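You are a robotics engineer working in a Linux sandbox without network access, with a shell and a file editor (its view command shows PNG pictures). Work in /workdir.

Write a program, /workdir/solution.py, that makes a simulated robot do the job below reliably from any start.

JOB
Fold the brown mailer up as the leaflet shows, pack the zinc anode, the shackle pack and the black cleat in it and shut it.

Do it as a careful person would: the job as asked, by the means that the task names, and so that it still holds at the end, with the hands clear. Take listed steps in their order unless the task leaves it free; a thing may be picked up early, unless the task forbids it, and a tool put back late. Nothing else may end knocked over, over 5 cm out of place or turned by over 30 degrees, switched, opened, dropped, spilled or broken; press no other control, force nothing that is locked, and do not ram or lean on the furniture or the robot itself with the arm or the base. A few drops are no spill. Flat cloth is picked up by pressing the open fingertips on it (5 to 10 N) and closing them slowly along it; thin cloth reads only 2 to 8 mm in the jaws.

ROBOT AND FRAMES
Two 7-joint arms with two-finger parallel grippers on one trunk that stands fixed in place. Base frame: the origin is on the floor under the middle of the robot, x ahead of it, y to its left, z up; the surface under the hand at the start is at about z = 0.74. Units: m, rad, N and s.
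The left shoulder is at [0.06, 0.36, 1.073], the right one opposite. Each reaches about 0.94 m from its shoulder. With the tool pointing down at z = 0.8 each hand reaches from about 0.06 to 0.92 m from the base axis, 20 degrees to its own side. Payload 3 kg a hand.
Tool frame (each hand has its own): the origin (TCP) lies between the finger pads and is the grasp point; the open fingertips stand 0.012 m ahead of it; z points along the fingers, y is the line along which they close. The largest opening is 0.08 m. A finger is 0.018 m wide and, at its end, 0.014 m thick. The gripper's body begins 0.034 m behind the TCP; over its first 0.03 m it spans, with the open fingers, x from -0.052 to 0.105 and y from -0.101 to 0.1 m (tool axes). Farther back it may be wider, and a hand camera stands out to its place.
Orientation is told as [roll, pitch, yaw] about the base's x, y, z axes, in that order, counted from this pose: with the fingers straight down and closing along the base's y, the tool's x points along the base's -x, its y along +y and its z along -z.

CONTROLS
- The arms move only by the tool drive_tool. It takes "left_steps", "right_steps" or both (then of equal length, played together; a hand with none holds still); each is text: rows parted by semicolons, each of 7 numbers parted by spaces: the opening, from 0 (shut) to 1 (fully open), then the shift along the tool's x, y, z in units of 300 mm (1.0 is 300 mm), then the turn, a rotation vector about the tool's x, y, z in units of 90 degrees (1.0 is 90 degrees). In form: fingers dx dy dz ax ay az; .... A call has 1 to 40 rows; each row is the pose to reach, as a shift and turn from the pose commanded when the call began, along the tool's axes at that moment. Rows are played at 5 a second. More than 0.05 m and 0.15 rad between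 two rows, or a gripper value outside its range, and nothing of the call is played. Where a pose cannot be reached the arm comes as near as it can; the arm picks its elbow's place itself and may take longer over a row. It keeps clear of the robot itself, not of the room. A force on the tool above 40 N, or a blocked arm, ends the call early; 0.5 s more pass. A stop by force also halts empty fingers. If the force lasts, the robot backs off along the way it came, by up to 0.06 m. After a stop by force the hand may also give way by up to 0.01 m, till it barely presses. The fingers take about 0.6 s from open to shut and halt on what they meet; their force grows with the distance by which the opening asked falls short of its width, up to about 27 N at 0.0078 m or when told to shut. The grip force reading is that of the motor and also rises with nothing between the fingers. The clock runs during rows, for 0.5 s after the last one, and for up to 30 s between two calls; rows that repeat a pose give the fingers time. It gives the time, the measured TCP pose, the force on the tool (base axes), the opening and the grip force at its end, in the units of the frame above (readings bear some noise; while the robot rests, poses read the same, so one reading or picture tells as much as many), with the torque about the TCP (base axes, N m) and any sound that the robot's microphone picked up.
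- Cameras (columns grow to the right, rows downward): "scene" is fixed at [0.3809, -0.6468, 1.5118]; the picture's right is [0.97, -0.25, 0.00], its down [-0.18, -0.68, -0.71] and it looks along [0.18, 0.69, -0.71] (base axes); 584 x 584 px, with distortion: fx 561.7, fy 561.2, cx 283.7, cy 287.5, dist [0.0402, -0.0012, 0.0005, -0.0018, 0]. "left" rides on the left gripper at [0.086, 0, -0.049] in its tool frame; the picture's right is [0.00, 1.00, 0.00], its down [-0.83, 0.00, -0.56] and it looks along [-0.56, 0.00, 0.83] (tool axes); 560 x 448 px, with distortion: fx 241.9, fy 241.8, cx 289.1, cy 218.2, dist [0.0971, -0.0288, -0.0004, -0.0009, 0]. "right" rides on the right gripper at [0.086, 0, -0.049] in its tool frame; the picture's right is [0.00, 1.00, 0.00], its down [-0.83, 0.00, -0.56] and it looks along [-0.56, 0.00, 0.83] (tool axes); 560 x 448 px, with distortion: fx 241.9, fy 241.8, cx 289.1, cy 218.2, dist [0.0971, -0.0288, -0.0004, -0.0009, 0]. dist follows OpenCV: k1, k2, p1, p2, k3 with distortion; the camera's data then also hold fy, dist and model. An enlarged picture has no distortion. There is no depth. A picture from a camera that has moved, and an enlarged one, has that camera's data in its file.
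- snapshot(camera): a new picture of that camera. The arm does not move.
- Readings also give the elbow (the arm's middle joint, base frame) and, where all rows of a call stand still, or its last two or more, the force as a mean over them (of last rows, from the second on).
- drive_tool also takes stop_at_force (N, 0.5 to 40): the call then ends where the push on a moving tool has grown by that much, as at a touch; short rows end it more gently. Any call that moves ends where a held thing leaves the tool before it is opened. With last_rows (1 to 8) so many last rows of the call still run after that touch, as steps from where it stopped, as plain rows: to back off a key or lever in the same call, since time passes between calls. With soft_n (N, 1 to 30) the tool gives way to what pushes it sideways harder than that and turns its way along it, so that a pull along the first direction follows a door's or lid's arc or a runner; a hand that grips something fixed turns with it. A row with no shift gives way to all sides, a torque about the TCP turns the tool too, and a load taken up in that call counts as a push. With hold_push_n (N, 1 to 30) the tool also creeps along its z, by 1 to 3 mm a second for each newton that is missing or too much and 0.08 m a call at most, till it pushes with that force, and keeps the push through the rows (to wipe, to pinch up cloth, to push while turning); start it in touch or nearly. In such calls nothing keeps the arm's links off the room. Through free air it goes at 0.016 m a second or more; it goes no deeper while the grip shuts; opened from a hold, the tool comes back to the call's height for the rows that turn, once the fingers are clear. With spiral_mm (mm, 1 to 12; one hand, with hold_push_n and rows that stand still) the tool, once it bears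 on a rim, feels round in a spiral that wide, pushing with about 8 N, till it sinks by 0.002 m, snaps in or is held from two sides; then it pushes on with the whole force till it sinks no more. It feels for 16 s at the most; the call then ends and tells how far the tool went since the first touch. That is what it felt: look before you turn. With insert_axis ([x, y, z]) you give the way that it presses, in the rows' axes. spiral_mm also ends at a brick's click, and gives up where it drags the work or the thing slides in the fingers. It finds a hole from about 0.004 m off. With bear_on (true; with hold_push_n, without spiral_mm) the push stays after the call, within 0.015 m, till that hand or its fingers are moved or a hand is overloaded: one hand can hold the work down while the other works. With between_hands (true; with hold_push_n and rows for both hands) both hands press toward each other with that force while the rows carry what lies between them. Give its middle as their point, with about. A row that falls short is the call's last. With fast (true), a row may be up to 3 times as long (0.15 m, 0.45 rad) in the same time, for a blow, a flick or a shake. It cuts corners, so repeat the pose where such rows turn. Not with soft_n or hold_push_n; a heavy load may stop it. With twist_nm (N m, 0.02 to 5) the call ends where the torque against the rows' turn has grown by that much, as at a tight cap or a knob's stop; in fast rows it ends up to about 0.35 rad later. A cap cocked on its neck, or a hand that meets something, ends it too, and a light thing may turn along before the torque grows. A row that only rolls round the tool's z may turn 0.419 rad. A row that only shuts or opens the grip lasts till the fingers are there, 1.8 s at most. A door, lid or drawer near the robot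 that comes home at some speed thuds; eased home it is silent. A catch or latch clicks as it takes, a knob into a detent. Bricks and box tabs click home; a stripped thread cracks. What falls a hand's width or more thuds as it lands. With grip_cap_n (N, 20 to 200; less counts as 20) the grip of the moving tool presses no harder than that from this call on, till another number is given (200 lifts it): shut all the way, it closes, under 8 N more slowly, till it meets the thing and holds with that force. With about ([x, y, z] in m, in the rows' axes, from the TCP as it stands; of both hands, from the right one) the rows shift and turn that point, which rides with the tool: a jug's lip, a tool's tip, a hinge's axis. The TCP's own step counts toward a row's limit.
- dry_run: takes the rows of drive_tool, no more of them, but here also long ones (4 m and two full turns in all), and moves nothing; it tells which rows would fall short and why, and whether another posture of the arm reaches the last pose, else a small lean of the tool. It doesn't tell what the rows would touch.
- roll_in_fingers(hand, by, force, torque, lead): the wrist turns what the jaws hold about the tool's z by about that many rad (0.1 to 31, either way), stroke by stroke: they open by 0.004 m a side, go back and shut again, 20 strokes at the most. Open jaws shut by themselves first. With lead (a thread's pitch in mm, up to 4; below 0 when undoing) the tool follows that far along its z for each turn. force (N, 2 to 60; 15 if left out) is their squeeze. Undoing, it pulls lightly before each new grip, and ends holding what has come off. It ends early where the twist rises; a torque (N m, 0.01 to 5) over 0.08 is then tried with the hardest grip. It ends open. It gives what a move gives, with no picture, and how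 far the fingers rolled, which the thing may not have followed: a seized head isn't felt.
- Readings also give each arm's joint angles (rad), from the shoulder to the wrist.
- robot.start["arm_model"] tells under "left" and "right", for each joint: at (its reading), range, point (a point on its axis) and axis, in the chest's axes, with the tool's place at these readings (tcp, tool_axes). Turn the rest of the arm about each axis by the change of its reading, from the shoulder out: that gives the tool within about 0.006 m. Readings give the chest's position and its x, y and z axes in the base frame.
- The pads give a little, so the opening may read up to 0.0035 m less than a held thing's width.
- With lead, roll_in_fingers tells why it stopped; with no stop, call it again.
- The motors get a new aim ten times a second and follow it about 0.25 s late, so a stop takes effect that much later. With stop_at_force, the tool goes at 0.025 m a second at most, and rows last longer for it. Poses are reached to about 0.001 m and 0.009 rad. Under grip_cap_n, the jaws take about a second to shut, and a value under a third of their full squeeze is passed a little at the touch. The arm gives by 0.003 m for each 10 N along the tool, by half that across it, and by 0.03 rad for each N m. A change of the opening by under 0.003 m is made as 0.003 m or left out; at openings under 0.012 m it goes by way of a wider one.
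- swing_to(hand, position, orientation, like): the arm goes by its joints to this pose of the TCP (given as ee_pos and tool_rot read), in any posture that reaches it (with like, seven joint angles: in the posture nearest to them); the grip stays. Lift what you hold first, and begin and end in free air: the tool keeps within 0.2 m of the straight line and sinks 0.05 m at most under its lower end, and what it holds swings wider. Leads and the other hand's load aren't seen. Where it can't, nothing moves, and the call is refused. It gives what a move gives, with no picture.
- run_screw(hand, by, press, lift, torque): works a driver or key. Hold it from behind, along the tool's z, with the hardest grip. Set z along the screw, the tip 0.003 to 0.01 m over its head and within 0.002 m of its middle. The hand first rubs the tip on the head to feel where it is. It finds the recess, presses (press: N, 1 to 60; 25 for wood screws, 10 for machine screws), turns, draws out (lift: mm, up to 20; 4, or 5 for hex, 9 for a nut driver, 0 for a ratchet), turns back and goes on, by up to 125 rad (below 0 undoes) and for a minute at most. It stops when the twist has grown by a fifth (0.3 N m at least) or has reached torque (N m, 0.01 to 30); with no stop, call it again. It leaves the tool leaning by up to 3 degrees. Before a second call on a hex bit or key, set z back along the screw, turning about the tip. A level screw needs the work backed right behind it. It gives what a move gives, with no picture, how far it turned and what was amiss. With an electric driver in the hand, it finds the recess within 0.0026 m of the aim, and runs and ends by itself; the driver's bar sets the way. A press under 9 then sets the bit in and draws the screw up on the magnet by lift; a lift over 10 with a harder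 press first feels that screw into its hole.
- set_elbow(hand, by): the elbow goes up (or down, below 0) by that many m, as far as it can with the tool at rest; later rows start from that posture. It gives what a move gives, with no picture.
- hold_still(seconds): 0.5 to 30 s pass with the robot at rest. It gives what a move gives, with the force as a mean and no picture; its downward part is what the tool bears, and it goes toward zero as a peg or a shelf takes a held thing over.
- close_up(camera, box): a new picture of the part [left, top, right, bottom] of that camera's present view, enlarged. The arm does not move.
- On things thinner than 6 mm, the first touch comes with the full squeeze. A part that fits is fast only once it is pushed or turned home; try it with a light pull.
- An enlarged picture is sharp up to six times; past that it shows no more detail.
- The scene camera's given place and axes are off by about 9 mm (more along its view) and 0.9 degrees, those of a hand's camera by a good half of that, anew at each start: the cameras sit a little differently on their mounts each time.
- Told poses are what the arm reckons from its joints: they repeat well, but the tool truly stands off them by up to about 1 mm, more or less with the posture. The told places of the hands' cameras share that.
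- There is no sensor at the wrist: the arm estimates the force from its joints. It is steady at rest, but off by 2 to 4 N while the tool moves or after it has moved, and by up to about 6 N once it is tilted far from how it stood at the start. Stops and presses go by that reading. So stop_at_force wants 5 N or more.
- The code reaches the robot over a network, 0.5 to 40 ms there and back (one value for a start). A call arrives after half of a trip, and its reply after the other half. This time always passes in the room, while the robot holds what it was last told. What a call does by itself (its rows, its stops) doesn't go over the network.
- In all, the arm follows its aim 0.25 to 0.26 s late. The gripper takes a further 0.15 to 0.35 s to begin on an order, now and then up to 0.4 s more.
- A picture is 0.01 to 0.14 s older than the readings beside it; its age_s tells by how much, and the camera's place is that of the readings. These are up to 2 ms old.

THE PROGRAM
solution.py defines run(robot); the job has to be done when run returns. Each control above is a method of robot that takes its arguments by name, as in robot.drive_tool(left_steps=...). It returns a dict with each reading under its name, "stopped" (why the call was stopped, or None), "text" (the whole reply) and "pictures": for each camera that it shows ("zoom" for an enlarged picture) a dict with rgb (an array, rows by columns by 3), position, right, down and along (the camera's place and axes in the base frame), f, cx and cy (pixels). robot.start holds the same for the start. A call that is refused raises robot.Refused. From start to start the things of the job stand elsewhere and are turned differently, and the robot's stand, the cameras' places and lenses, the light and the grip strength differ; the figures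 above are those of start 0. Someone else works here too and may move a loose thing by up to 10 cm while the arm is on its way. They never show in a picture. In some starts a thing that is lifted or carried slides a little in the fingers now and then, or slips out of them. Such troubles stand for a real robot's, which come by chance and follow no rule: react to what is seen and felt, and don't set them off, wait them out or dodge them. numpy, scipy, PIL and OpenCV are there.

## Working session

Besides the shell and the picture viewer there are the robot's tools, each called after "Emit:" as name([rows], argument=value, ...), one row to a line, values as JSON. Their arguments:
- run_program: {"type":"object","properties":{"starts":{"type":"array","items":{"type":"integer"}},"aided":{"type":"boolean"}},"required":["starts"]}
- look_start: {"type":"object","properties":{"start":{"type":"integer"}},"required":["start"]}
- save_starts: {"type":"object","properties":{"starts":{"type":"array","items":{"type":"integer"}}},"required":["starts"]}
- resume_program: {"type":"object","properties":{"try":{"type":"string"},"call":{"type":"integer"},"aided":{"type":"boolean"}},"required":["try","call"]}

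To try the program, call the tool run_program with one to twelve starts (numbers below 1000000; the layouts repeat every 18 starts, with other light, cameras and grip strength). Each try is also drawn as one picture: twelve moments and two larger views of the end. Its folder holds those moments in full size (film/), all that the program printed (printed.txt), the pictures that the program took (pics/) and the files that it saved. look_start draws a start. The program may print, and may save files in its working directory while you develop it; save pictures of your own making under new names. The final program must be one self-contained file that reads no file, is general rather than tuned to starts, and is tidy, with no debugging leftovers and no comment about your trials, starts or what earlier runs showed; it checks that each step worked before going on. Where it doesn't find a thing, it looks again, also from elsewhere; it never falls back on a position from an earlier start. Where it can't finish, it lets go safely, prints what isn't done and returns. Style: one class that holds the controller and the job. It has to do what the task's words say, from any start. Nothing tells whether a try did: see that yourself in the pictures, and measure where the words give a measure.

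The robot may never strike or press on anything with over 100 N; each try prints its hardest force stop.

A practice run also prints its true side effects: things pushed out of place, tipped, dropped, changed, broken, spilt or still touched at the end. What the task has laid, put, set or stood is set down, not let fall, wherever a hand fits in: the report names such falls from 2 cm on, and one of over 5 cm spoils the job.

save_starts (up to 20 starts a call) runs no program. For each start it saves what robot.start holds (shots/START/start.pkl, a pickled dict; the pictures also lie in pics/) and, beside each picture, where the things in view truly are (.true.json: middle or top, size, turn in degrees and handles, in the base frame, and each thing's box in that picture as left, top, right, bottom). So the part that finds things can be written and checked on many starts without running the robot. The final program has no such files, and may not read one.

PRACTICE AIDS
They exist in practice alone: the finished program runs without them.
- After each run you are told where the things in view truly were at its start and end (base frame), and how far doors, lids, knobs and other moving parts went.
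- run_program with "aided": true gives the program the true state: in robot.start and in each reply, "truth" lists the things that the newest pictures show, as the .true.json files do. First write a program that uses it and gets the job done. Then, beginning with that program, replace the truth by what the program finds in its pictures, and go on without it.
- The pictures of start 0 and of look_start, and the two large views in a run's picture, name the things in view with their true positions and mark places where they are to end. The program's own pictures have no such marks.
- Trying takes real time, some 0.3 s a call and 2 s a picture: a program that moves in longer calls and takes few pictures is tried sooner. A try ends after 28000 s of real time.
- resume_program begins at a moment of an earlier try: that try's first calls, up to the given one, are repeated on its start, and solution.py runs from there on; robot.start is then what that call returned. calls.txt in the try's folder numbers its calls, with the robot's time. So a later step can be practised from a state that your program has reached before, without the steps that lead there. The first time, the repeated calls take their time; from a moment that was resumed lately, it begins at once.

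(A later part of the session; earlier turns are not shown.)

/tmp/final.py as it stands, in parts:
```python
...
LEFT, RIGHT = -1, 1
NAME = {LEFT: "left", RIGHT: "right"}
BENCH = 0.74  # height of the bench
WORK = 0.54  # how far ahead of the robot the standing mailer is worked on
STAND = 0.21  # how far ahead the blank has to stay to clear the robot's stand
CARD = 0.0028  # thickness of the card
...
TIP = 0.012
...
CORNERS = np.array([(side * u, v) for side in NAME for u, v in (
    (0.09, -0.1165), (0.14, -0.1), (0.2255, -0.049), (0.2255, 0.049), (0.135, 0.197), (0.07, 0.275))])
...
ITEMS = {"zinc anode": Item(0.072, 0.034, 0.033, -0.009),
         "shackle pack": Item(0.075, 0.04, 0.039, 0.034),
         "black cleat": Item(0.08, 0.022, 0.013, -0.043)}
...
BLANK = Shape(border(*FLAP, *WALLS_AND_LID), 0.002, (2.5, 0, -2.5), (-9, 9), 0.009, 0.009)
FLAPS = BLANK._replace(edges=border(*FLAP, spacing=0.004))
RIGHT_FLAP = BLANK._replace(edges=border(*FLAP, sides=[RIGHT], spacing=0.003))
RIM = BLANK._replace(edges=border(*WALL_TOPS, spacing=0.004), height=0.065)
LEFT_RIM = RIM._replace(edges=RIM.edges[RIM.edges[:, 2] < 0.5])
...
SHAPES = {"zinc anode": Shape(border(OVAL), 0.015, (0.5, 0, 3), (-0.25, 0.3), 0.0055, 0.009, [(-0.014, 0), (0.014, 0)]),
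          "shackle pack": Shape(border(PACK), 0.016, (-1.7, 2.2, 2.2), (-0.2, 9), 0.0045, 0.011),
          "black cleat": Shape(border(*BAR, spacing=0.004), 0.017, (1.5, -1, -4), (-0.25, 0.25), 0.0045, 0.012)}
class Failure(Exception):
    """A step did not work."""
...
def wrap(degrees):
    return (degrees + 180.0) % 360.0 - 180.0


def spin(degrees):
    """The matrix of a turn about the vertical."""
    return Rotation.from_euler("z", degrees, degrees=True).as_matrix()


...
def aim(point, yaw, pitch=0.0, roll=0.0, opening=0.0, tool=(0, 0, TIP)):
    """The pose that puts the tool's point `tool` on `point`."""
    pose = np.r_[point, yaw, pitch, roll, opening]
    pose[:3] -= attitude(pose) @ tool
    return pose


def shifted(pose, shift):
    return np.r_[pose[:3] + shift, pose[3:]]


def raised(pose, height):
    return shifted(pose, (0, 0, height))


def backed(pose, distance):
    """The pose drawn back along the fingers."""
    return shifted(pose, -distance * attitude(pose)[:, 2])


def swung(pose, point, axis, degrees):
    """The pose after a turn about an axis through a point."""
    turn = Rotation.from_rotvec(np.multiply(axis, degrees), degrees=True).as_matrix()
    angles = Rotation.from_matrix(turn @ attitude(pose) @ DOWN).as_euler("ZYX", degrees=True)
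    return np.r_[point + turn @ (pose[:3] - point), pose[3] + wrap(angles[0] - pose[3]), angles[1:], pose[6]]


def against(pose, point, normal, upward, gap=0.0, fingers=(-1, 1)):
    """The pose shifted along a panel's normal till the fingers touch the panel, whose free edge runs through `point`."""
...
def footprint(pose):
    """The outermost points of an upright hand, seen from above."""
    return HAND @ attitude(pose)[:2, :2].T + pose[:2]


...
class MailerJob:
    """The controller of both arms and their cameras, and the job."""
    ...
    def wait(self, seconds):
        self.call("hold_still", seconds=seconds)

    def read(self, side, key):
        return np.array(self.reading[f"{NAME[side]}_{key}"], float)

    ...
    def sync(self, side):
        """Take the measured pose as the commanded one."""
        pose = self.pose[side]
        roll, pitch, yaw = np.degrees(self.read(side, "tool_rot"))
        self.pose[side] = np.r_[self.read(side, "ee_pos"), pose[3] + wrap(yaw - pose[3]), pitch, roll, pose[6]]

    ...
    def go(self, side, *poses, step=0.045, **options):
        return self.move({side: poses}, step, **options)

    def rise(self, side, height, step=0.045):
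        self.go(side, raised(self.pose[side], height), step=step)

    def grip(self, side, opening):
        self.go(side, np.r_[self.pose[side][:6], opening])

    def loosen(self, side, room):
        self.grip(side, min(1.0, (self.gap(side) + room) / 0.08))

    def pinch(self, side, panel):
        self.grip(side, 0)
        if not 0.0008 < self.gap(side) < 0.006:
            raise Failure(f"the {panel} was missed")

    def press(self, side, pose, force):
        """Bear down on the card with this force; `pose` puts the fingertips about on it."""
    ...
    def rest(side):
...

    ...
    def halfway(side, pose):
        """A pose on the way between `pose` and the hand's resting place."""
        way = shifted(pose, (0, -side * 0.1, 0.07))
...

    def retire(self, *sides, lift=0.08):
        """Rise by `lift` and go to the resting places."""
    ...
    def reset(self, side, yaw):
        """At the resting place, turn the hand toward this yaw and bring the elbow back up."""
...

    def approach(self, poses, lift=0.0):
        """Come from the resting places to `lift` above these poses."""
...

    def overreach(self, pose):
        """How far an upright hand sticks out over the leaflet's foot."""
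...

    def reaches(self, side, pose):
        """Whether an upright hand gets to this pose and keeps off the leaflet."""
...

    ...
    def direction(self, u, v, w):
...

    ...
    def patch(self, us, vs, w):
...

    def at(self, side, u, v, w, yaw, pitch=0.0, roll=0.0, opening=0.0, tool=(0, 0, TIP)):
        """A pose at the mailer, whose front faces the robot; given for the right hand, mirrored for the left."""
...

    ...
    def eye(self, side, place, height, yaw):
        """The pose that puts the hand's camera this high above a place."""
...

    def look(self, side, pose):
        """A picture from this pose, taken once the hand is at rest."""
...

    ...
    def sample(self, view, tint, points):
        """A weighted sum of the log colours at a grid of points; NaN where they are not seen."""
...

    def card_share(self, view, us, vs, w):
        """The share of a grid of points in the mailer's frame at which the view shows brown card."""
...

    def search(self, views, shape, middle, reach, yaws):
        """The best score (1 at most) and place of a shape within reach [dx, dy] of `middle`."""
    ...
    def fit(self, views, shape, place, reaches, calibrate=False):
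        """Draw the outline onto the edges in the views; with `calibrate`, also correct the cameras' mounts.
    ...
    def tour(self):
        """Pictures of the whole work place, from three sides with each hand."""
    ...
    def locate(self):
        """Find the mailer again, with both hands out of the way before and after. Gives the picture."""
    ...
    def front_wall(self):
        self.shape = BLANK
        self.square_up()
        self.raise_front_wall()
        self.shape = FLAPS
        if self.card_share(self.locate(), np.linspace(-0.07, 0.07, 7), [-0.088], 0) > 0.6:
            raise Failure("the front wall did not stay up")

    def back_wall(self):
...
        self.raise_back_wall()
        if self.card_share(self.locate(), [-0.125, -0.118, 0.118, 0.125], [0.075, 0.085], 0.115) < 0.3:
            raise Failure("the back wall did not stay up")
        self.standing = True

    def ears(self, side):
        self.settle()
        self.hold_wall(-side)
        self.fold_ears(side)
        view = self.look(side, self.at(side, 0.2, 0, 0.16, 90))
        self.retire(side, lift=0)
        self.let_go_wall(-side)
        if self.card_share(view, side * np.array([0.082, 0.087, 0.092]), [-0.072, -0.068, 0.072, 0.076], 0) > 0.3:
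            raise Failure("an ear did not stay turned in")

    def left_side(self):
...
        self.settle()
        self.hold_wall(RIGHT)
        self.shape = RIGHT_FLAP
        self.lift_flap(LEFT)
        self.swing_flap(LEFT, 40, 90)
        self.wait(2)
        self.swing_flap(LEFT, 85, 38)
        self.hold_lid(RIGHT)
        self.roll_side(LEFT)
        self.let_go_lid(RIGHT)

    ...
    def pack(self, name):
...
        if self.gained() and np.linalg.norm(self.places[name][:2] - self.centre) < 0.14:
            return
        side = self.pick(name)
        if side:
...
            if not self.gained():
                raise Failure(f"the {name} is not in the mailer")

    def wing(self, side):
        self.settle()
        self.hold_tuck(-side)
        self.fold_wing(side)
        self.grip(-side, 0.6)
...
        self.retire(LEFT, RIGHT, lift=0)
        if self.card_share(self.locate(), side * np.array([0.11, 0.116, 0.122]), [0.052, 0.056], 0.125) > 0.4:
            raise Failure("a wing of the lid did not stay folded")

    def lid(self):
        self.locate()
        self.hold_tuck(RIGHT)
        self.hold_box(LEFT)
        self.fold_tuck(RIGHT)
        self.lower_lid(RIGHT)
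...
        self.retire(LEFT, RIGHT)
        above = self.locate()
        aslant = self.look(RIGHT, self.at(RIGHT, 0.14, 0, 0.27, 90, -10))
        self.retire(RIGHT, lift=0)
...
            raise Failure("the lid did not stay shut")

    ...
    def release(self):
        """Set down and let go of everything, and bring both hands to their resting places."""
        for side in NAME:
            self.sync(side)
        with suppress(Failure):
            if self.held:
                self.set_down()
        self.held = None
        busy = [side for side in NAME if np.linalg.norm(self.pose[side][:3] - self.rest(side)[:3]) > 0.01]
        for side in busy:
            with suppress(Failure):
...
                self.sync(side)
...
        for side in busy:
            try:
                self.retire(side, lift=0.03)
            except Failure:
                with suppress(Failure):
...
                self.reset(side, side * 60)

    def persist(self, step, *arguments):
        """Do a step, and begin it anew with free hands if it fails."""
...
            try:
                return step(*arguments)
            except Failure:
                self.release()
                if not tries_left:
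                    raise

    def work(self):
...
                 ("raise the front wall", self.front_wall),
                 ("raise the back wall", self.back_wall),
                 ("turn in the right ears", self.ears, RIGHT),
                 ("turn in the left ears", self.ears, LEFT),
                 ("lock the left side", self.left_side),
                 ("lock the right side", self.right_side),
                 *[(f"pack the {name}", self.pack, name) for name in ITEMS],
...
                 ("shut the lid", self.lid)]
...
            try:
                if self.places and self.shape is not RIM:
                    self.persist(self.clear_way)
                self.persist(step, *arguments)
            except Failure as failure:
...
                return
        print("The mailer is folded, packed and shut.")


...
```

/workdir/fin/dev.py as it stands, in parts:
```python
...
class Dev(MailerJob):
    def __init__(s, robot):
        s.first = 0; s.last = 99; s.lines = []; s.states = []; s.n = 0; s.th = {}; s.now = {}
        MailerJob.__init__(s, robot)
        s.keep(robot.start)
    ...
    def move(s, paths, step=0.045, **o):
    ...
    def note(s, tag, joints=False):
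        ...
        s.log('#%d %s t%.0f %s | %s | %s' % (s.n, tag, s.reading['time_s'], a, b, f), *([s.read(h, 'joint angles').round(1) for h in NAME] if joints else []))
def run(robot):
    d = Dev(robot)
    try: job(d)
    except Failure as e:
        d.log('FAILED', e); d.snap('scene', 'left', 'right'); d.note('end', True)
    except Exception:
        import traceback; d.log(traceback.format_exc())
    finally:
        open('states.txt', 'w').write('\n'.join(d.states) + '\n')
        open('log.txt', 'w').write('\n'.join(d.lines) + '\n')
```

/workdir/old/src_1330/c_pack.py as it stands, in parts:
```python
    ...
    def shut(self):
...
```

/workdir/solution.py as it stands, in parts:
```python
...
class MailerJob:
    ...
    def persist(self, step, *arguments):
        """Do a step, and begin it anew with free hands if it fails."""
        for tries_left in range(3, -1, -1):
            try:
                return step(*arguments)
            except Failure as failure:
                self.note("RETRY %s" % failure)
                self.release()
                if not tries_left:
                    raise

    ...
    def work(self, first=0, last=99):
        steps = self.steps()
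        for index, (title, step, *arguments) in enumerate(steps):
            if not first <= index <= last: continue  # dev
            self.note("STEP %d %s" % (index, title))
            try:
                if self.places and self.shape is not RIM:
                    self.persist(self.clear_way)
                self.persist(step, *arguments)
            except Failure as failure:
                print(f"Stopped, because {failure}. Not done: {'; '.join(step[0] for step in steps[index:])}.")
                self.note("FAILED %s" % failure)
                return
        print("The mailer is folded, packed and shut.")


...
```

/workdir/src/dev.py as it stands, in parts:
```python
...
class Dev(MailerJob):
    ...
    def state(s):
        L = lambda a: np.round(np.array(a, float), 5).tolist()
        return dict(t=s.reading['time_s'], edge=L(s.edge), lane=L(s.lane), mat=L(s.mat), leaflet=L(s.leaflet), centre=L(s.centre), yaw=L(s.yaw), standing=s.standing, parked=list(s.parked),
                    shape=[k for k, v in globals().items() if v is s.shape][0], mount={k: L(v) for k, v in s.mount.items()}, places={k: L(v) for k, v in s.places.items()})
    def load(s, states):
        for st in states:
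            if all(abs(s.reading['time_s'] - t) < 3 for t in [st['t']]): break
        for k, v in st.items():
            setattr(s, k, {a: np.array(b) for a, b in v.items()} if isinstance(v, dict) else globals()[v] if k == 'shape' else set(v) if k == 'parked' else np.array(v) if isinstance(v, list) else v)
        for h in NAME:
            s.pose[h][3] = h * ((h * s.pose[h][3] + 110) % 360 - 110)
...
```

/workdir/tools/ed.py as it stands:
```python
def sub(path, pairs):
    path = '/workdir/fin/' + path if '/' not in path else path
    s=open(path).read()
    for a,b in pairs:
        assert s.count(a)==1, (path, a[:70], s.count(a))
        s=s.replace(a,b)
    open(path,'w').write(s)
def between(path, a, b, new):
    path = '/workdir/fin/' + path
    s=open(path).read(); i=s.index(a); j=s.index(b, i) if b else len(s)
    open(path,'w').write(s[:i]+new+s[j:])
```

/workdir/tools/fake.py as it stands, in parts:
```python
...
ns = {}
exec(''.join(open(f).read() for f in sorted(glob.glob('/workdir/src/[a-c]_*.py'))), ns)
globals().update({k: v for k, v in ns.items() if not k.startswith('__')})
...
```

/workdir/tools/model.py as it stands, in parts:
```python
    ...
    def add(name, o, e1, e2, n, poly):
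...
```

```bash
cd /workdir && cat > fin/c.py <<'EOF'

    # Sliding and turning the mailer

    def edge_place(self):
        """Where the base's middle belongs for the front wall to overhang the bench."""
        return np.array([self.edge + 0.066, self.lane])

    def route(self, goal, turn, corners=CORNERS):
        """The places (centre, yaw) through a turn that ends at `goal`; they keep near the robot, far from the leaflet."""
        places = []
        for angle in np.linspace(0, turn, int(abs(turn) / 5) + 2):
            axes = spin(self.yaw + angle)
            centre = np.array([max(STAND, self.edge - 0.08) - (corners @ axes[0, :2]).min(), goal[1] - axes[1, 1] * 0.05])
            share = np.clip(abs(turn - angle) / 40, 0, 1)
            places.append((share * centre + (1 - share) * goal, self.yaw + angle))
        return places

    @staticmethod
    def hooks(centre, yaw, corner, flips, play, height):
        """Each hand with one fingertip on a side flap and the other just lower, in the corner between flap and ear."""
        poses = {}
        for side in NAME:
            su, sv = -side * np.array(corner)
            hook = sv * (-1) ** flips[side]
            point = np.r_[centre, BENCH + CARD + height] + spin(yaw) @ [su * (0.149 + play), sv * (0.025 + play), 0]
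            poses[side] = aim(point, yaw + 180 * flips[side], 0, -hook * 2.1, 0.03 / 0.08, (0, -hook * 0.015, TIP))
        return poses

    def plan_stroke(self, goal, turn):
        """The longest part of a turn that the hands can make from two opposite corners."""
        way = [(self.centre, self.yaw), *self.route(goal, turn)]
        options = []
        for *corner, left, right in itertools.product((1, -1), (1, -1), range(-3, 3), range(-2, 4)):
            flips, count, room = {LEFT: left, RIGHT: right}, 0, 1.0
            for place in way:
                poses = self.hooks(*place, corner, flips, 0, 0)
                spread = poses[LEFT][1] - poses[RIGHT][1]
                if spread < -0.02 or not all(self.reaches(side, poses[side]) for side in NAME):
                    break
                count, room = count + 1, min(room, spread)
            options.append((count + room, corner, flips, way[:count]))
        corner, flips, way = max(options, key=lambda option: option[0])[1:]
        if len(way) < 2:
            raise Failure("the blank is out of reach")
        return corner, flips, way

    def square_up(self):
        """Slide the flat blank until its front wall faces the robot and overhangs the bench."""
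        goal = self.edge_place()
        for _ in range(8):
            self.locate()
            turn = wrap(-90 - self.yaw)
            if abs(turn) < 4 and (np.abs(self.centre - goal) < (0.006, 0.03)).all():
                return
            corner, flips, way = self.plan_stroke(goal, turn)
            landing = [self.hooks(*way[0], corner, flips, 0.005, height) for height in (0.01, 0.002, -0.002)]
            stroke = [self.hooks(*place, corner, flips, 0.001, -0.002) for place in way]
            self.approach(landing[0])
            with suppress(Bump):
                for poses, step in ((landing[1:], 0.002), (stroke, 0.014)):
                    self.move({side: [pose[side] for pose in poses] for side in NAME}, step)
                self.centre, self.yaw = way[-1]
            self.move({side: [raised(self.pose[side], 0.012)] for side in NAME}, step=0.004)
            self.retire(LEFT, RIGHT)
        raise Failure("the blank could not be brought to the bench's edge")

    def carry(self, side, turn, goal):
        """Slide and turn the mailer on the bench by its standing front wall, as far as the wrist goes with one grip."""
        def on_wall(yaw, opening):
            return aim(self.point(0, -0.054, 0.038), yaw, opening=opening)

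        yaws = [yaw for yaw in self.yaw + 180 * np.arange(-3, 4) if -66 <= side * yaw <= 232]
        options = [(abs(np.clip(side * (yaw + turn), -62, 228) - side * yaw), yaw) for yaw in yaws]
        most, yaw = max(options, key=lambda option: option[0] - 0.001 * abs(side * option[1] - 90))
        self.approach({side: on_wall(yaw, 0.6)}, 0.08)
        self.go(side, on_wall(yaw, 0.6), step=0.02)
        self.pinch(side, "front wall")
        path, first = [], self.yaw
        lying = (CORNERS[:, 1] > -0.054) & ((CORNERS[:, 1] < 0.054) | (not self.standing))
        for centre, turned in self.route(goal, turn, CORNERS[lying])[1:]:
            if abs(turned - first) < most + 0.1:
                self.centre, self.yaw = centre, turned
                path.append(on_wall(yaw + turned - first, 0))
        self.go(side, *path, step=0.016)
        self.grip(side, 0.6)
        self.note("carried")
        self.retire(side)

    def settle(self, side=RIGHT, yaw=-90, x=WORK):
        """Find the mailer and bring it to where the next step needs it."""
        goal = np.array([x, self.lane])
        for _ in range(5):
            self.locate()
            turn = wrap(yaw - self.yaw)
            if abs(turn) < 5 and (np.abs(self.centre - goal) < (0.009, 0.02)).all():
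                return
            self.carry(side, turn, goal)
        raise Failure("the mailer could not be slid into place")

    # Front and back wall: one hand holds the blank down, the other gets under the wall where it overhangs the bench

    def wall_contact(self, u, end, angle, radius):
        """A point on the outside of the front (end -1) or back (end 1) wall, raised by this angle."""
        cos, sin = np.cos(np.radians(angle)), np.sin(np.radians(angle))
        return self.point(u, end * (0.054 + radius * cos + 0.0015 * sin), CARD / 2 + radius * sin - 0.0015 * cos)

    def raise_front_wall(self):
        def push(angle, radius=0.052):
            return aim(self.wall_contact(0.05, -1, angle, radius), wrap(self.yaw + 90) + np.interp(angle, [0, 120], [180, 170]),
                       np.interp(angle, [-15, 0, 60], [23, 33, 48]), tool=(0.008, 0, TIP))

        self.approach({RIGHT: push(-16, 0.075)}, 0.06)
        self.go(RIGHT, push(-16, 0.075), push(-21, 0.059), step=0.012)
        hold = self.at(LEFT, 0.035, 0.02, CARD, 0, 41, 0, 0.9, tool=(-0.007, 0, TIP))
        self.approach({LEFT: hold}, 0.02)
        self.press(LEFT, hold, 15)
        self.go(RIGHT, *map(push, range(-15, 146, 5)), step=0.008)
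        self.note("front 145")
        self.wait(14)
        self.go(RIGHT, *map(push, range(125, 60, -10)), push(65, 0.07), step=0.02)
        self.note("front done")
        self.rise(LEFT, 0.015, step=0.005)
        self.retire(LEFT)
        self.retire(RIGHT, lift=0.03)

    def raise_back_wall(self):
        def push(angle, radius=None):
            radius = radius or np.interp(angle, [-5, 0, 100, 135], [0.215, 0.208, 0.208, 0.12])
            return aim(self.wall_contact(-0.04, 1, angle, radius), self.yaw + 115, np.interp(angle, [-5, 0, 90], [23, 33, 50]),
                       tool=(0.008, 0, TIP))

        hold = aim(self.point(0.19, 0, CARD), self.yaw - 180, -15, 0, 0.8, (0.007, 0, TIP))
        self.approach({LEFT: hold}, 0.02)
        self.press(LEFT, hold, 15)
        self.approach({RIGHT: push(-5.3, 0.236)}, 0.06)
        self.go(RIGHT, push(-5.3, 0.236), push(-5.8), step=0.012)
        self.go(RIGHT, *map(push, np.linspace(-3, 142, 46)), step=0.015)
        self.note("back 142")
        self.wait(12)
        self.go(RIGHT, *map(push, range(125, 50, -10)), push(50, 0.25), step=0.03)
        self.note("back done")
        self.retire(RIGHT)
        self.rise(LEFT, 0.015, step=0.005)
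        self.retire(LEFT)

    # Ears: one hand holds the front wall while the other works

    def wall_hold(self, side, opening=0.0):
        return self.at(side, 0.054, -0.054, 0.045, 90, -40, 0, opening)

    def hold_wall(self, side):
        pose = self.wall_hold(side, 0.55)
        self.approach({side: backed(pose, 0.04)}, 0.03)
        self.go(side, backed(pose, 0.04), pose, step=0.015)
        self.pinch(side, "front wall")

    def let_go_wall(self, side):
        self.grip(side, 0.55)
        self.go(side, backed(self.wall_hold(side, 0.55), 0.04), step=0.015)
        self.retire(side)

    def ear_contact(self, side, end, hinge, angle, radius, height, gap, hand, fingers=(-1, 1)):
        """A hand against the outside of the front (end -1) or back (end 1) ear, whose hinge lies at v = hinge."""
        cos, sin = np.cos(np.radians(angle)), np.sin(np.radians(angle))
        u, v = 0.09 + radius * cos, hinge - end * radius * sin
        return against(self.at(side, u, v, height, *hand), self.point(side * u, v, 0.052),
                       self.direction(side * sin, end * cos, 0), (0, 0, 1), gap, fingers)

    def front_ear(self, side, angle, gap=0.0):
        return self.ear_contact(side, -1, -0.054, angle, np.interp(angle, [0, 90], [0.04, 0.036]), 0.035, gap, [0])

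    def back_ear(self, side, angle, gap=0.0):
        """The open jaws straddle the ear and turn with it, which keeps the gripper clear of the lid's wing."""
        opening = np.interp(angle, [75, 120], [0.9, 0.6])
        hand = (np.interp(angle, [0, 15, 100], [90, 85, 5]), np.interp(angle, [60, 100], [-34, -25]),
                np.interp(angle, [0, 15, 30, 60, 100], [-7, 1, 12, 19, 25]), opening, (0, -0.04 * opening, TIP))
        return self.ear_contact(side, 1, np.interp(angle, [30, 100], [0.055, 0.06]), angle, 0.04, 0.033, gap, hand, [-side])

    def fold_ears(self, side):
        self.approach({side: backed(self.back_ear(side, 0, 0.023), 0.04)}, 0.03)
        for push, gap, way_out in ((self.back_ear, 0.023, (60, 30, 0)), (self.front_ear, 0.007, ())):
            self.go(side, backed(push(side, 0, gap), 0.04))
            self.go(side, push(side, 0, gap), push(side, 0), step=0.01)
            self.go(side, *[push(side, angle) for angle in np.linspace(0, 150, 21)], step=0.008)
            self.note("ear 150")
            self.wait(4)
            self.go(side, *[push(side, angle) for angle in (130, 110, 90)], push(side, 85, 0.008), step=0.015)
            self.go(side, backed(self.pose[side], 0.055), *[backed(push(side, angle), 0.07) for angle in way_out])
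            self.note("ear done")

    # Sides

    def tilted(self, pose, angle):
        """The pose after a turn backward about the back wall's crease."""
        return swung(pose, self.point(0, 0.054, CARD / 2), self.direction(-1, 0, 0), angle)

    def lid_hold(self, side, angle, opening=0.0, press=0.0):
        """The jaws on the lid's upper corner, with the back wall standing at this angle."""
        return self.tilted(self.at(side, 0.078, 0.054, 0.142 - press, 90, -50, 0, opening), 90 - angle)

    def hold_lid(self, side):
        """Change the grip from the front wall to the lid, and stand the back wall upright with it."""
        self.grip(side, 0.55)
        self.go(side, backed(self.wall_hold(side, 0.55), 0.05), backed(self.lid_hold(side, 76, 1), 0.07))
        self.go(side, self.lid_hold(side, 76, 1), step=0.02)
        self.note("at lid")
        self.pinch(side, "lid")
        self.go(side, *[self.lid_hold(side, angle, press=0.0035) for angle in (76, 80, 84, 87, 90)], step=0.008)
        self.note("upright")

    def let_go_lid(self, side):
        self.go(side, self.lid_hold(side, 89, 0.4))
        self.go(side, backed(self.pose[side], 0.06), step=0.02)
        self.retire(side, lift=0.02)

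    def flap_push(self, side, angle, yaw=90, radius=None):
        """The shut fingers under a side flap; as it rises, they make way for the lid's wing."""
        cos, sin = np.cos(np.radians(angle)), np.sin(np.radians(angle))
        pitch = np.interp(angle, [4, 20, 45, 65], [-25, -38, -38, -25]) * (yaw / 90) ** 2
        radius = radius or np.interp(angle, [4, 20, 65, 90], [0.124, 0.116, 0.114, 0.106])
        v = np.interp(yaw, [0, 90], [-0.004, np.interp(angle, [4, 28, 45, 62], [-0.026, -0.006, -0.01, -0.033])])
        pose = self.at(side, 0.0935 + radius * cos, v, CARD / 2 + radius * sin, yaw, pitch, tool=(-0.0075 * yaw / 90, 0, TIP))
        if angle < 70:
            return pose
        along = self.direction(side * cos, 0, sin)
        return against(pose, self.point(side * 0.0935, 0, 0) + 0.131 * along, self.direction(side * sin, 0, -cos), along)

    def lift_flap(self, side):
        """Tilt the mailer by its front wall, so that the fingers get under a side flap."""
        hold = self.pose[-side]
        self.go(-side, *[self.tilted(hold, angle) for angle in (6, 12, 18, 24)], step=0.01)
        self.note("tilted")
        self.approach({side: self.flap_push(side, 2, radius=0.155)}, 0.05)
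        self.go(side, self.flap_push(side, 3, radius=0.155), self.flap_push(side, 3.5), step=0.012)
        self.go(side, *[self.flap_push(side, angle) for angle in range(8, 41, 4)], step=0.01)
        self.go(-side, *[self.tilted(hold, angle) for angle in (18, 12, 6, 0)], step=0.01)
        self.note("level")

    def swing_flap(self, side, first, last):
        self.go(side, *[self.flap_push(side, angle) for angle in np.linspace(first, last, 10)], step=0.012)

    def roll_push(self, side, angle):
        """One finger against the inner wall, folded over by this angle; the other one outside the outer wall."""
        cos, sin = np.cos(np.radians(angle)), np.sin(np.radians(angle))
        hinge = np.array([0.0935 - 0.007 * np.sin(np.radians(angle / 2)), 0.0639 + 0.007 * np.cos(np.radians(angle / 2))])
        u, w = hinge + 0.042 * np.array([-sin, cos]) + CARD / 2 * np.array([cos, sin])
        pad = u + np.interp(angle, [75, 105], [0.0125, 0])
        gap = max(np.interp(angle, [105, 130], [0.108, 0.097]) - pad, 0)
        return self.at(side, pad + gap / 2, np.interp(angle, [0, 60], [-0.004, -0.012]), w, 0, opening=gap / 0.08)

    def roll_side(self, side):
        """Stand the lifted flap up, roll its inner wall over the ears and lock it."""
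        self.clicks = 0
        self.swing_flap(side, 40, 70)
        self.go(side, *[self.flap_push(side, np.interp(yaw, [55, 90], [90, 70]), yaw) for yaw in np.linspace(90, 0, 13)])
        self.note("turned")
        self.go(side, *[self.roll_push(side, angle) for angle in range(0, 161, 5)], step=0.006)
        self.note("rolled")
        self.seat(side)
        self.retire(side, lift=0.02)
        self.note("side done")

    def seat(self, side):
        """Close on the double wall just short of clamping it, and press it down till its two tabs click home."""
        def jaws(w, gap, u=0.0903):
            return self.at(side, u, -0.012, w, 0, opening=gap / 0.08)

        gap = 0.0101
        for _ in range(9):
            with suppress(Bump):
                self.go(side, jaws(0.028, 0.02, 0.087), step=0.002)
                self.go(side, jaws(0.028, gap + 0.004, 0.0885))
                self.go(side, jaws(0.028, gap))
                self.note("closed g%.4f" % self.gap(side))
                if self.gap(side) < 0.013:
                    self.go(side, jaws(0.024, gap), step=0.002)
                    self.go(side, jaws(0.018, gap), step=0.002)
                    self.note("pressed g%.4f z%.4f" % (self.gap(side), self.read(side, "ee_pos")[2] - 0.752))
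            if self.clicks >= 2:
                break
            gap += np.clip(0.0095 - self.gap(side), -0.001, 0.0005)
        self.grip(side, 0.035 / 0.08)
        self.sync(side)
        self.go(side, jaws(0.08, 0.035), step=0.02)
        if self.clicks < 2:
            raise Failure("a side wall did not lock")
EOF
cat > fin/d.py <<'EOF'

    # The items

    def cramped(self, pose):
        """How far an upright hand reaches in over the standing mailer."""
        x, y = np.abs(footprint(pose) - self.centre).T
        return np.minimum(0.15 - y, 0.09 - x).max() if self.standing else -1

    def grasp(self, name, place):
        """The hand and its pose for an item; the hand turns a little askew where that keeps it over free bench."""
        side = LEFT if place[1] > (self.centre[1] if self.standing else self.lane) else RIGHT
        opening, options = (ITEMS[name].width + 0.036) / 0.08, []
        for askew, flip in itertools.product((0, -15, 15, -28, 28), range(-3, 4)):
            pose = aim([*place[:2], BENCH + 0.007], place[2] + askew + 180 * flip, opening=opening, tool=(-0.008, 0, TIP))
            y = footprint(pose)[:, 1]
            beyond_mat = max(y.max() - self.mat[1], self.mat[0] - y.min())
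            crowding = max(0, 3 * (self.overreach(pose) + 0.005), beyond_mat - 0.1, self.cramped(pose))
            if -75 <= side * pose[3] <= 185:
                options.append((crowding + abs(askew) * 0.0003 + abs(pose[3] - side * 40) * 0.00001, pose))
        return side, min(options, key=lambda option: option[0])[1]

    def find(self, name):
        """Look at an item from right above, and search the bench if it is gone. Gives the grasp; the hand stays over it."""
        shape, busy = SHAPES[name], None
        for attempt in range(5):
            expected = self.places[name]
            side, pose = self.grasp(name, expected)
            if busy != side:
                if busy:
                    self.retire(busy, lift=0)
                self.reset(side, pose[3])
            busy = side
            height = 0.34 if self.standing and abs(expected[1] - self.centre[1]) < 0.25 else 0.29
            view = self.look(side, self.eye(side, expected[:2], height, pose[3] if expected[0] < 0.66 else side * 90))
            score, place = self.search([view], shape, expected[:2], (0.13, 0.13), range(0, 180, 6))
            if score < (0.68 if attempt else 0.8):
                self.note("not found %s %.2f %s" % (name, score, place))
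                self.retire(side, lift=0)
                self.spot(name, self.tour())
                busy = None
                continue
            self.places[name] = place = self.fit([view], shape, place, (0.005, 0.003))[1]
            self.note("found %s %.2f %s" % (name, score, place))
            if np.linalg.norm(place[:2] - expected[:2]) < 0.035 and self.grasp(name, place)[0] == side:
                return self.grasp(name, place)
        raise Failure(f"the {name} was not found")

    def check_held(self):
        side, name = self.held
        if self.gap(side) < 0.006:
            raise Failure(f"the {name} is not in the jaws")

    def pick(self, name):
        """Take an item and raise it a little; where it lies too near the standing mailer, slide the mailer away first.
        Gives the hand, or None if the item is in the mailer."""
        side, pose = self.find(name)
        if self.cramped(pose) > 0:
            self.retire(side, lift=0)
            if (np.abs((self.places[name][:2] - self.centre) @ spin(self.yaw)[:2, :2]) < (0.085, 0.05)).all():
                return None
            aside = np.clip(self.places[name][1] + side * 0.27 - self.lane, -0.14, 0.14)
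            self.carry(side, wrap(-90 - self.yaw), np.array([WORK, self.lane + aside]))
            self.locate()
            side, pose = self.find(name)
        self.go(side, *[raised(pose, height) for height in (0.12, 0.04, 0.018)])
        if self.go(side, pose, step=0.005, stop_at_force=12):
            self.rise(side, 0.003)
        self.grip(side, 0)
        self.note("gripped %.4f" % self.gap(side))
        if not -0.004 < self.gap(side) - ITEMS[name].held < 0.005:
            raise Failure(f"the {name} was missed")
        self.held = side, name
        self.rise(side, 0.028, step=0.012)
        self.check_held()
        return side

    def let_go(self, room):
        """Open the jaws by `room`, and remember where the item is."""
        side, name = self.held
        self.held, self.places[name] = None, np.r_[self.pose[side][:2], self.pose[side][3] % 180]
        self.loosen(side, room)

    def set_down(self):
        """Lower the held item till it touches, and let go."""
        side = self.held[0]
        if self.gap(side) > 0.006:
            self.go(side, raised(self.pose[side], BENCH + 0.008 + TIP - self.pose[side][2]), step=0.006, stop_at_force=8)
        self.let_go(0.025)

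    def spacing(self, name, place):
        """How far a place is from the nearest other item."""
        return min(np.linalg.norm(place[:2] - other[:2]) for key, other in self.places.items() if key != name)

    def clearance(self, name, place):
        """How far an item at this place keeps from the hands' work, from the blank's way and from the other items."""
        corners = np.multiply([(-1, -1), (1, -1), (1, 1), (-1, 1)], ITEMS[name][:2]) / 2 @ spin(place[2])[:2, :2].T + place[:2]
        aside, ahead = np.abs(corners[:, 1] - self.lane).min(), corners[:, 0] - WORK
        from_hands = min(aside - 0.26, max(aside - 0.355, -0.062 - ahead.max(), ahead.min() + 0.004))
        blank = CORNERS @ spin(self.yaw)[:2, :2].T
        turning_place = self.route(self.edge_place(), wrap(-90 - self.yaw))[0][0]
        way = cv2.convexHull(np.float32([*(blank + self.centre), *(blank + turning_place)]))
        from_way = min(-cv2.pointPolygonTest(way, tuple(corner), True) for corner in corners) - 0.012
        return min(from_hands, from_way, self.spacing(name, place) - 0.06)

    def park(self, name):
        """Set an item aside, at the nearest free spot."""
        def merit(spot):
            room = min(self.clearance(name, spot), self.spacing(name, spot) - 0.085, 0.015)
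            return room - 0.01 * np.linalg.norm(spot[:2] - self.places[name][:2])

        side = self.pick(name)
        if not side:
            return
        nearest, *farther = self.lane - side * np.arange(0.29, 0.4, 0.01)
        ys = [nearest] + [y for y in farther if self.mat[0] + 0.05 < y < self.mat[1] - 0.05]
        xs = np.arange(max(0.41, self.edge + 0.06), self.edge + 0.37, 0.01)
        spot = max((np.array([x, y, 0]) for x in xs for y in ys), key=merit)
        self.go(side, aim([*spot[:2], BENCH + 0.036], 0, tool=(-0.008, 0, TIP)), step=0.025)
        self.check_held()
        self.set_down()
        self.note("parked %s %s" % (name, spot))
        self.retire(side)

    def clear_way(self):
        """Set aside the items that lie in the way of the folding, also those that have been moved there since."""
        view = self.locate()
        for name in ITEMS:
            score, place = self.search([view], SHAPES[name], self.places[name][:2], (0.12, 0.12), range(0, 180, 10))
            if score > 0.85 and np.linalg.norm(place[:2] - self.places[name][:2]) > 0.025:
                self.note("MOVED %s %.2f %s" % (name, score, place))
                self.places[name] = place
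                self.cleared.discard(name)
        for name in ITEMS:
            if name not in self.cleared and self.clearance(name, self.places[name]) < 0:
                self.park(name)
            self.cleared.add(name)

    def gained(self):
        """Whether something has come into the mailer since the last look into it."""
        view = self.locate()
        floor = self.patch(np.arange(-0.08, 0.081, 0.002), np.arange(-0.05, 0.051, 0.002), 0.015)
        before, self.contents = self.contents, np.array([self.sample(view, tint, floor) for tint in ((4, 0, -4), (0, 2, 0))])
        if before is None:
            return False
        changed = cv2.erode(np.uint8(np.abs(self.contents - before).max(axis=0) > 1), np.ones((3, 3), np.uint8))
        self.note("gained %d" % changed.sum())
        return changed.sum() > 40

    def put_in(self, side, name):
        """Bring the held item over the side wall, lower it as far as the hand goes in, and let go."""
        u, out = side * ITEMS[name].u, self.pose[side].copy()
        out[1] = self.centre[1] - side * max(0.26, abs(out[1] - self.centre[1]))
        way = [self.pose[side], out, self.at(side, 0.26, -0.03, 0.034, 0), self.at(side, 0.22, -0.02, 0.09, 0),
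               self.at(side, u, -0.012, 0.09, 0), self.at(side, u, -0.003, 0.08, 0)]
        self.go(side, *way[1:], step=0.025)
        self.go(side, self.at(side, u, -0.003, 0.021, 0), step=0.005, stop_at_force=10)
        self.note("lowered %.4f %.4f" % (self.gap(side), self.pose[side][2] - BENCH - TIP))
        self.check_held()
        if self.pose[side][2] - TIP > BENCH + 0.05:
            self.go(side, *way[::-1], step=0.025)
            raise Failure(f"the {name} met the mailer's rim")
        self.let_go(0.008)
        opening = self.pose[side][6]
        self.go(side, *[self.at(side, u, v, w, 0, opening=opening) for v, w in ((-0.003, 0.06), (-0.023, 0.095))], step=0.02)
        self.retire(side, lift=0)

    # The lid

    def tuck_hold(self, side, opening):
        """The jaws on the tuck from above, across the middle, so that they are near the other hand's wing."""
        return self.at(side, -0.03, 0.054, 0.191, 90, -8, 0, opening)

    def hold_tuck(self, side):
        self.approach({side: backed(self.tuck_hold(side, 0.6), 0.05)})
        self.go(side, self.tuck_hold(side, 0.6), step=0.025)
        self.pinch(side, "tuck")
        self.note("tuck held")

    def wing_push(self, side, angle, gap=0.0):
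        """The front finger against the wing, folded by this angle; the rear finger stays behind the lid."""
        cos, sin, edge = np.cos(np.radians(angle)), np.sin(np.radians(angle)), 0.012 * (angle < 90)
        hinge, along = self.point(side * 0.082, 0.054, 0.128), self.direction(side * cos, -sin, 0)
        pose = aim(hinge + (0.034 + edge) * along, side * 90 + wrap(self.yaw + 90), -65, 0, 0.65,
                   (-0.0075, side * (0.026 + edge), TIP))
        return against(pose, hinge + 0.053 * along, self.direction(side * sin, cos, 0), along, gap, [side])

    def fold_wing(self, side):
        """Swing the wing round and squeeze it nearly flat on the lid, so that it springs back to a right angle."""
        start = self.wing_push(side, 0, 0.012)
        self.approach({side: backed(start, 0.04)})
        self.go(side, start, step=0.025)
        self.go(side, *[self.wing_push(side, angle) for angle in np.linspace(0, 135, 19)], step=0.008)
        self.go(side, self.at(side, 0.059, 0.0499, 0.128, 90, -65, 0, 0.011 / 0.08, (-0.0075, 0, TIP)))
        self.wait(4)
        self.note("flat %.4f" % self.gap(side))
        self.go(side, self.wing_push(side, 135))
        way = [self.wing_push(side, angle) for angle in (120, 105, 90)]
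        self.go(side, *way, backed(way[-1], 0.04), step=0.012)
        self.note("wing done")

    def hold_box(self, side):
        pose = self.at(side, 0.089, 0, 0.0692, 90, -40, 0, 0.65, (-0.0075, 0, TIP))
        self.approach({side: backed(pose, 0.04)})
        self.press(side, pose, 13)

    def fold_tuck(self, side):
        """Move the grip on the tuck to the hand's own side, and bend the tuck forward with it."""
        def bent(angle, opening=0.0):
            pose = self.at(side, 0.02, 0.054, 0.192, 90, 8, 0, opening)
            return swung(pose, self.point(0, 0.054, 0.1694), self.direction(1, 0, 0), angle)

        self.grip(side, 0.5)
        self.go(side, backed(self.tuck_hold(side, 0.5), 0.015), backed(bent(0, 0.5), 0.01), bent(0, 0.5), step=0.02)
        self.pinch(side, "tuck")
        self.go(side, *map(bent, range(5, 86, 5)), step=0.01)
        self.wait(2)
        self.note("tuck bent")
        self.go(side, *map(bent, (75, 65, 55, 48)), step=0.01)
        self.grip(side, 0.35)
        self.go(side, backed(bent(48, 0.35), 0.05), step=0.025)
        self.note("tuck done")

    def straddle(self, side, lid, gap=0.0):
        """The open jaws across the corner between lid and tuck. As the lid comes down to this angle, they bend the
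        tuck in so far that it passes behind the front wall."""
        first, second = np.radians([lid, np.interp(lid, [0, 18, 28, 42, 48], [45, 63, 75, 108, 121])])
        crease = np.array([0, 0.054 - 0.1055 * np.sin(first), 0.0639 + 0.1055 * np.cos(first)])
        cos, sin = np.cos(first + second), np.sin(first + second)
        along = np.array([0, -sin, cos])
        lean = max(lid + np.degrees(np.arcsin(0.73 * np.sin(second))) - 90, -25)
        pose = self.at(side, *crease + 0.035 * along, 90, 0, -lean, 0.05 / 0.08, (0, 0.025, TIP))
        return against(pose, self.point(*crease + 0.055 * along), self.direction(0, cos, sin), self.direction(*along), gap, [side])

    def lid_push(self, side, lid):
        """The rear finger on the lid, the front one clear of its edge."""
        cos, sin = np.cos(np.radians(lid)), np.sin(np.radians(lid))
        return self.at(side, 0, 0.054 - 0.049 * sin, 0.0639 + CARD / 2 + 0.049 * cos, 90, 0, 0, 0.95, (0, -0.038, TIP))

    def lower_lid(self, side):
        """Bring the lid down with its tuck going in, and press its front edge home."""
        start = self.straddle(side, 0, 0.008)
        self.go(side, shifted(backed(start, 0.04), (-0.03, 0, 0.03)), backed(start, 0.03))
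        self.go(side, start, step=0.015)
        self.note("over tuck")
        self.go(side, *[self.straddle(side, lid) for lid in np.linspace(2, 65, 32)], step=0.007)
        self.note("lid 65")
        for lid in (70, 80, 90):
            self.go(side, self.lid_push(side, lid), step=0.005)
            self.note("shut %d" % lid)
        self.wait(3)
        edge = self.at(side, 0.035, -0.046, 0.0653, 90)
        self.go(side, raised(self.pose[side], 0.02), raised(edge, 0.02), step=0.02)
        self.press(side, edge, 5)
        self.wait(6)
        self.rise(side, 0.02, step=0.01)
        self.note("shut")
EOF
cat > fin/e.py <<'EOF'

    # The steps: each one finds the mailer first and ends with a check

    def front_wall(self):
        self.shape = BLANK
        self.square_up()
        self.raise_front_wall()
        self.shape = FLAPS
        if self.card_share(self.locate(), np.linspace(-0.07, 0.07, 7), [-0.088], 0) > 0.6:
            raise Failure("the front wall did not stay up")

    def back_wall(self):
        self.settle(LEFT, 70, np.clip(WORK, self.edge + 0.135, self.edge + 0.246))
        self.raise_back_wall()
        if self.card_share(self.locate(), [-0.125, -0.118, 0.118, 0.125], [0.075, 0.085], 0.115) < 0.3:
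            raise Failure("the back wall did not stay up")
        self.standing = True

    def ears(self, side):
        self.settle()
        self.hold_wall(-side)
        self.fold_ears(side)
        view = self.look(side, self.at(side, 0.2, 0, 0.16, 90))
        self.retire(side, lift=0)
        self.let_go_wall(-side)
        if self.card_share(view, side * np.array([0.082, 0.087, 0.092]), [-0.072, -0.068, 0.072, 0.076], 0) > 0.3:
            raise Failure("an ear did not stay turned in")

    def left_side(self):
        """The flap is creased first, so that it stays up while the other hand changes over to the lid."""
        self.settle()
        self.hold_wall(RIGHT)
        self.shape = RIGHT_FLAP
        self.lift_flap(LEFT)
        self.swing_flap(LEFT, 40, 90)
        self.wait(2)
        self.swing_flap(LEFT, 85, 38)
        self.hold_lid(RIGHT)
        self.roll_side(LEFT)
        self.let_go_lid(RIGHT)

    def right_side(self):
        self.settle()
        self.hold_wall(LEFT)
        self.shape = LEFT_RIM
        self.lift_flap(RIGHT)
        self.roll_side(RIGHT)
        self.let_go_wall(LEFT)
        self.shape = RIM

    def pack(self, name):
        """An item that has slipped from the jaws into the mailer is left there."""
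        if self.gained() and np.linalg.norm(self.places[name][:2] - self.centre) < 0.14:
            return
        side = self.pick(name)
        if side:
            self.put_in(side, name)
            if not self.gained():
                raise Failure(f"the {name} is not in the mailer")

    def wing(self, side):
        self.settle()
        self.hold_tuck(-side)
        self.fold_wing(side)
        self.grip(-side, 0.6)
        self.go(-side, backed(self.tuck_hold(-side, 0.6), 0.05), step=0.025)
        self.retire(LEFT, RIGHT, lift=0)
        if self.card_share(self.locate(), side * np.array([0.11, 0.116, 0.122]), [0.052, 0.056], 0.125) > 0.4:
            raise Failure("a wing of the lid did not stay folded")

    def lid(self):
        self.locate()
        self.hold_tuck(RIGHT)
        self.hold_box(LEFT)
        self.fold_tuck(RIGHT)
        self.lower_lid(RIGHT)
        self.rise(LEFT, 0.02, step=0.005)
        self.retire(LEFT, RIGHT)
        above = self.locate()
        aslant = self.look(RIGHT, self.at(RIGHT, 0.14, 0, 0.27, 90, -10))
        self.retire(RIGHT, lift=0)
        vs = np.linspace(-0.04, 0.04, 9)
        if self.card_share(aslant, [-0.08], vs, 0.087) > 0.2 or self.card_share(above, [-0.107, 0.107], vs, 0.066) > 0.2:
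            raise Failure("the lid did not stay shut")

    # The job

    def release(self):
        """Set down and let go of everything, and bring both hands to their resting places."""
        for side in NAME:
            self.sync(side)
        with suppress(Failure):
            if self.held:
                self.set_down()
        self.held = None
        busy = [side for side in NAME if np.linalg.norm(self.pose[side][:3] - self.rest(side)[:3]) > 0.01]
        for side in busy:
            with suppress(Failure):
                self.loosen(side, 0.025)
                self.sync(side)
                self.go(side, backed(self.pose[side], 0.06), step=0.015)
        for side in busy:
            try:
                self.retire(side, lift=0.03)
            except Failure:
                with suppress(Failure):
                    self.go(side, self.halfway(side, self.pose[side]))
                self.reset(side, side * 60)

    def persist(self, step, *arguments):
        """Do a step, and begin it anew with free hands if it fails."""
        for tries_left in range(4, -1, -1):
            try:
                return step(*arguments)
            except Failure as failure:
                self.note("RETRY %s" % failure)
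                self.release()
                if not tries_left:
                    raise

    def work(self):
        steps = [("find the mailer and the items", self.survey),
                 ("raise the front wall", self.front_wall),
                 ("raise the back wall", self.back_wall),
                 ("turn in the right ears", self.ears, RIGHT),
                 ("turn in the left ears", self.ears, LEFT),
                 ("lock the left side", self.left_side),
                 ("lock the right side", self.right_side),
                 *[(f"pack the {name}", self.pack, name) for name in ITEMS],
                 ("fold the lid's right wing", self.wing, RIGHT),
                 ("fold the lid's left wing", self.wing, LEFT),
                 ("shut the lid", self.lid)]
        for index, (_, step, *arguments) in enumerate(steps):
            if not self.first <= index <= self.last: continue  # dev
            self.note("STEP %d %s" % (index, _))
            try:
                if self.places and self.shape is not RIM:
                    self.persist(self.clear_way)
                self.persist(step, *arguments)
            except Failure as failure:
                print(f"Stopped, because {failure}. Not done: {'; '.join(title for title, *_ in steps[index:])}.")
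                self.note("FAILED %s" % failure)
                return
        print("The mailer is folded, packed and shut.")
EOF
sed -e "s/parked=list(s.parked)/cleared=list(s.cleared)/; s/k == 'parked'/k == 'cleared'/; s/s.lines = \[\]; /s.first = 0; s.last = 99; s.lines = []; /" src/dev.py > fin/dev.py
cat > tools/mk.sh <<'EOF'
cd /workdir; cat fin/[a-e].py fin/dev.py > solution.py; cat >> solution.py; python3 -c "import ast;ast.parse(open('solution.py').read())"
EOF
cat > tools/final.sh <<'EOF'
cd /workdir; cat fin/[a-e].py | grep -vE '^\s*self\.note\(|# dev$' | python3 -c "
import sys
s=sys.stdin.read()
s=s.replace('''            except Failure as failure:
                self.release()''','''            except Failure:
                self.release()''')
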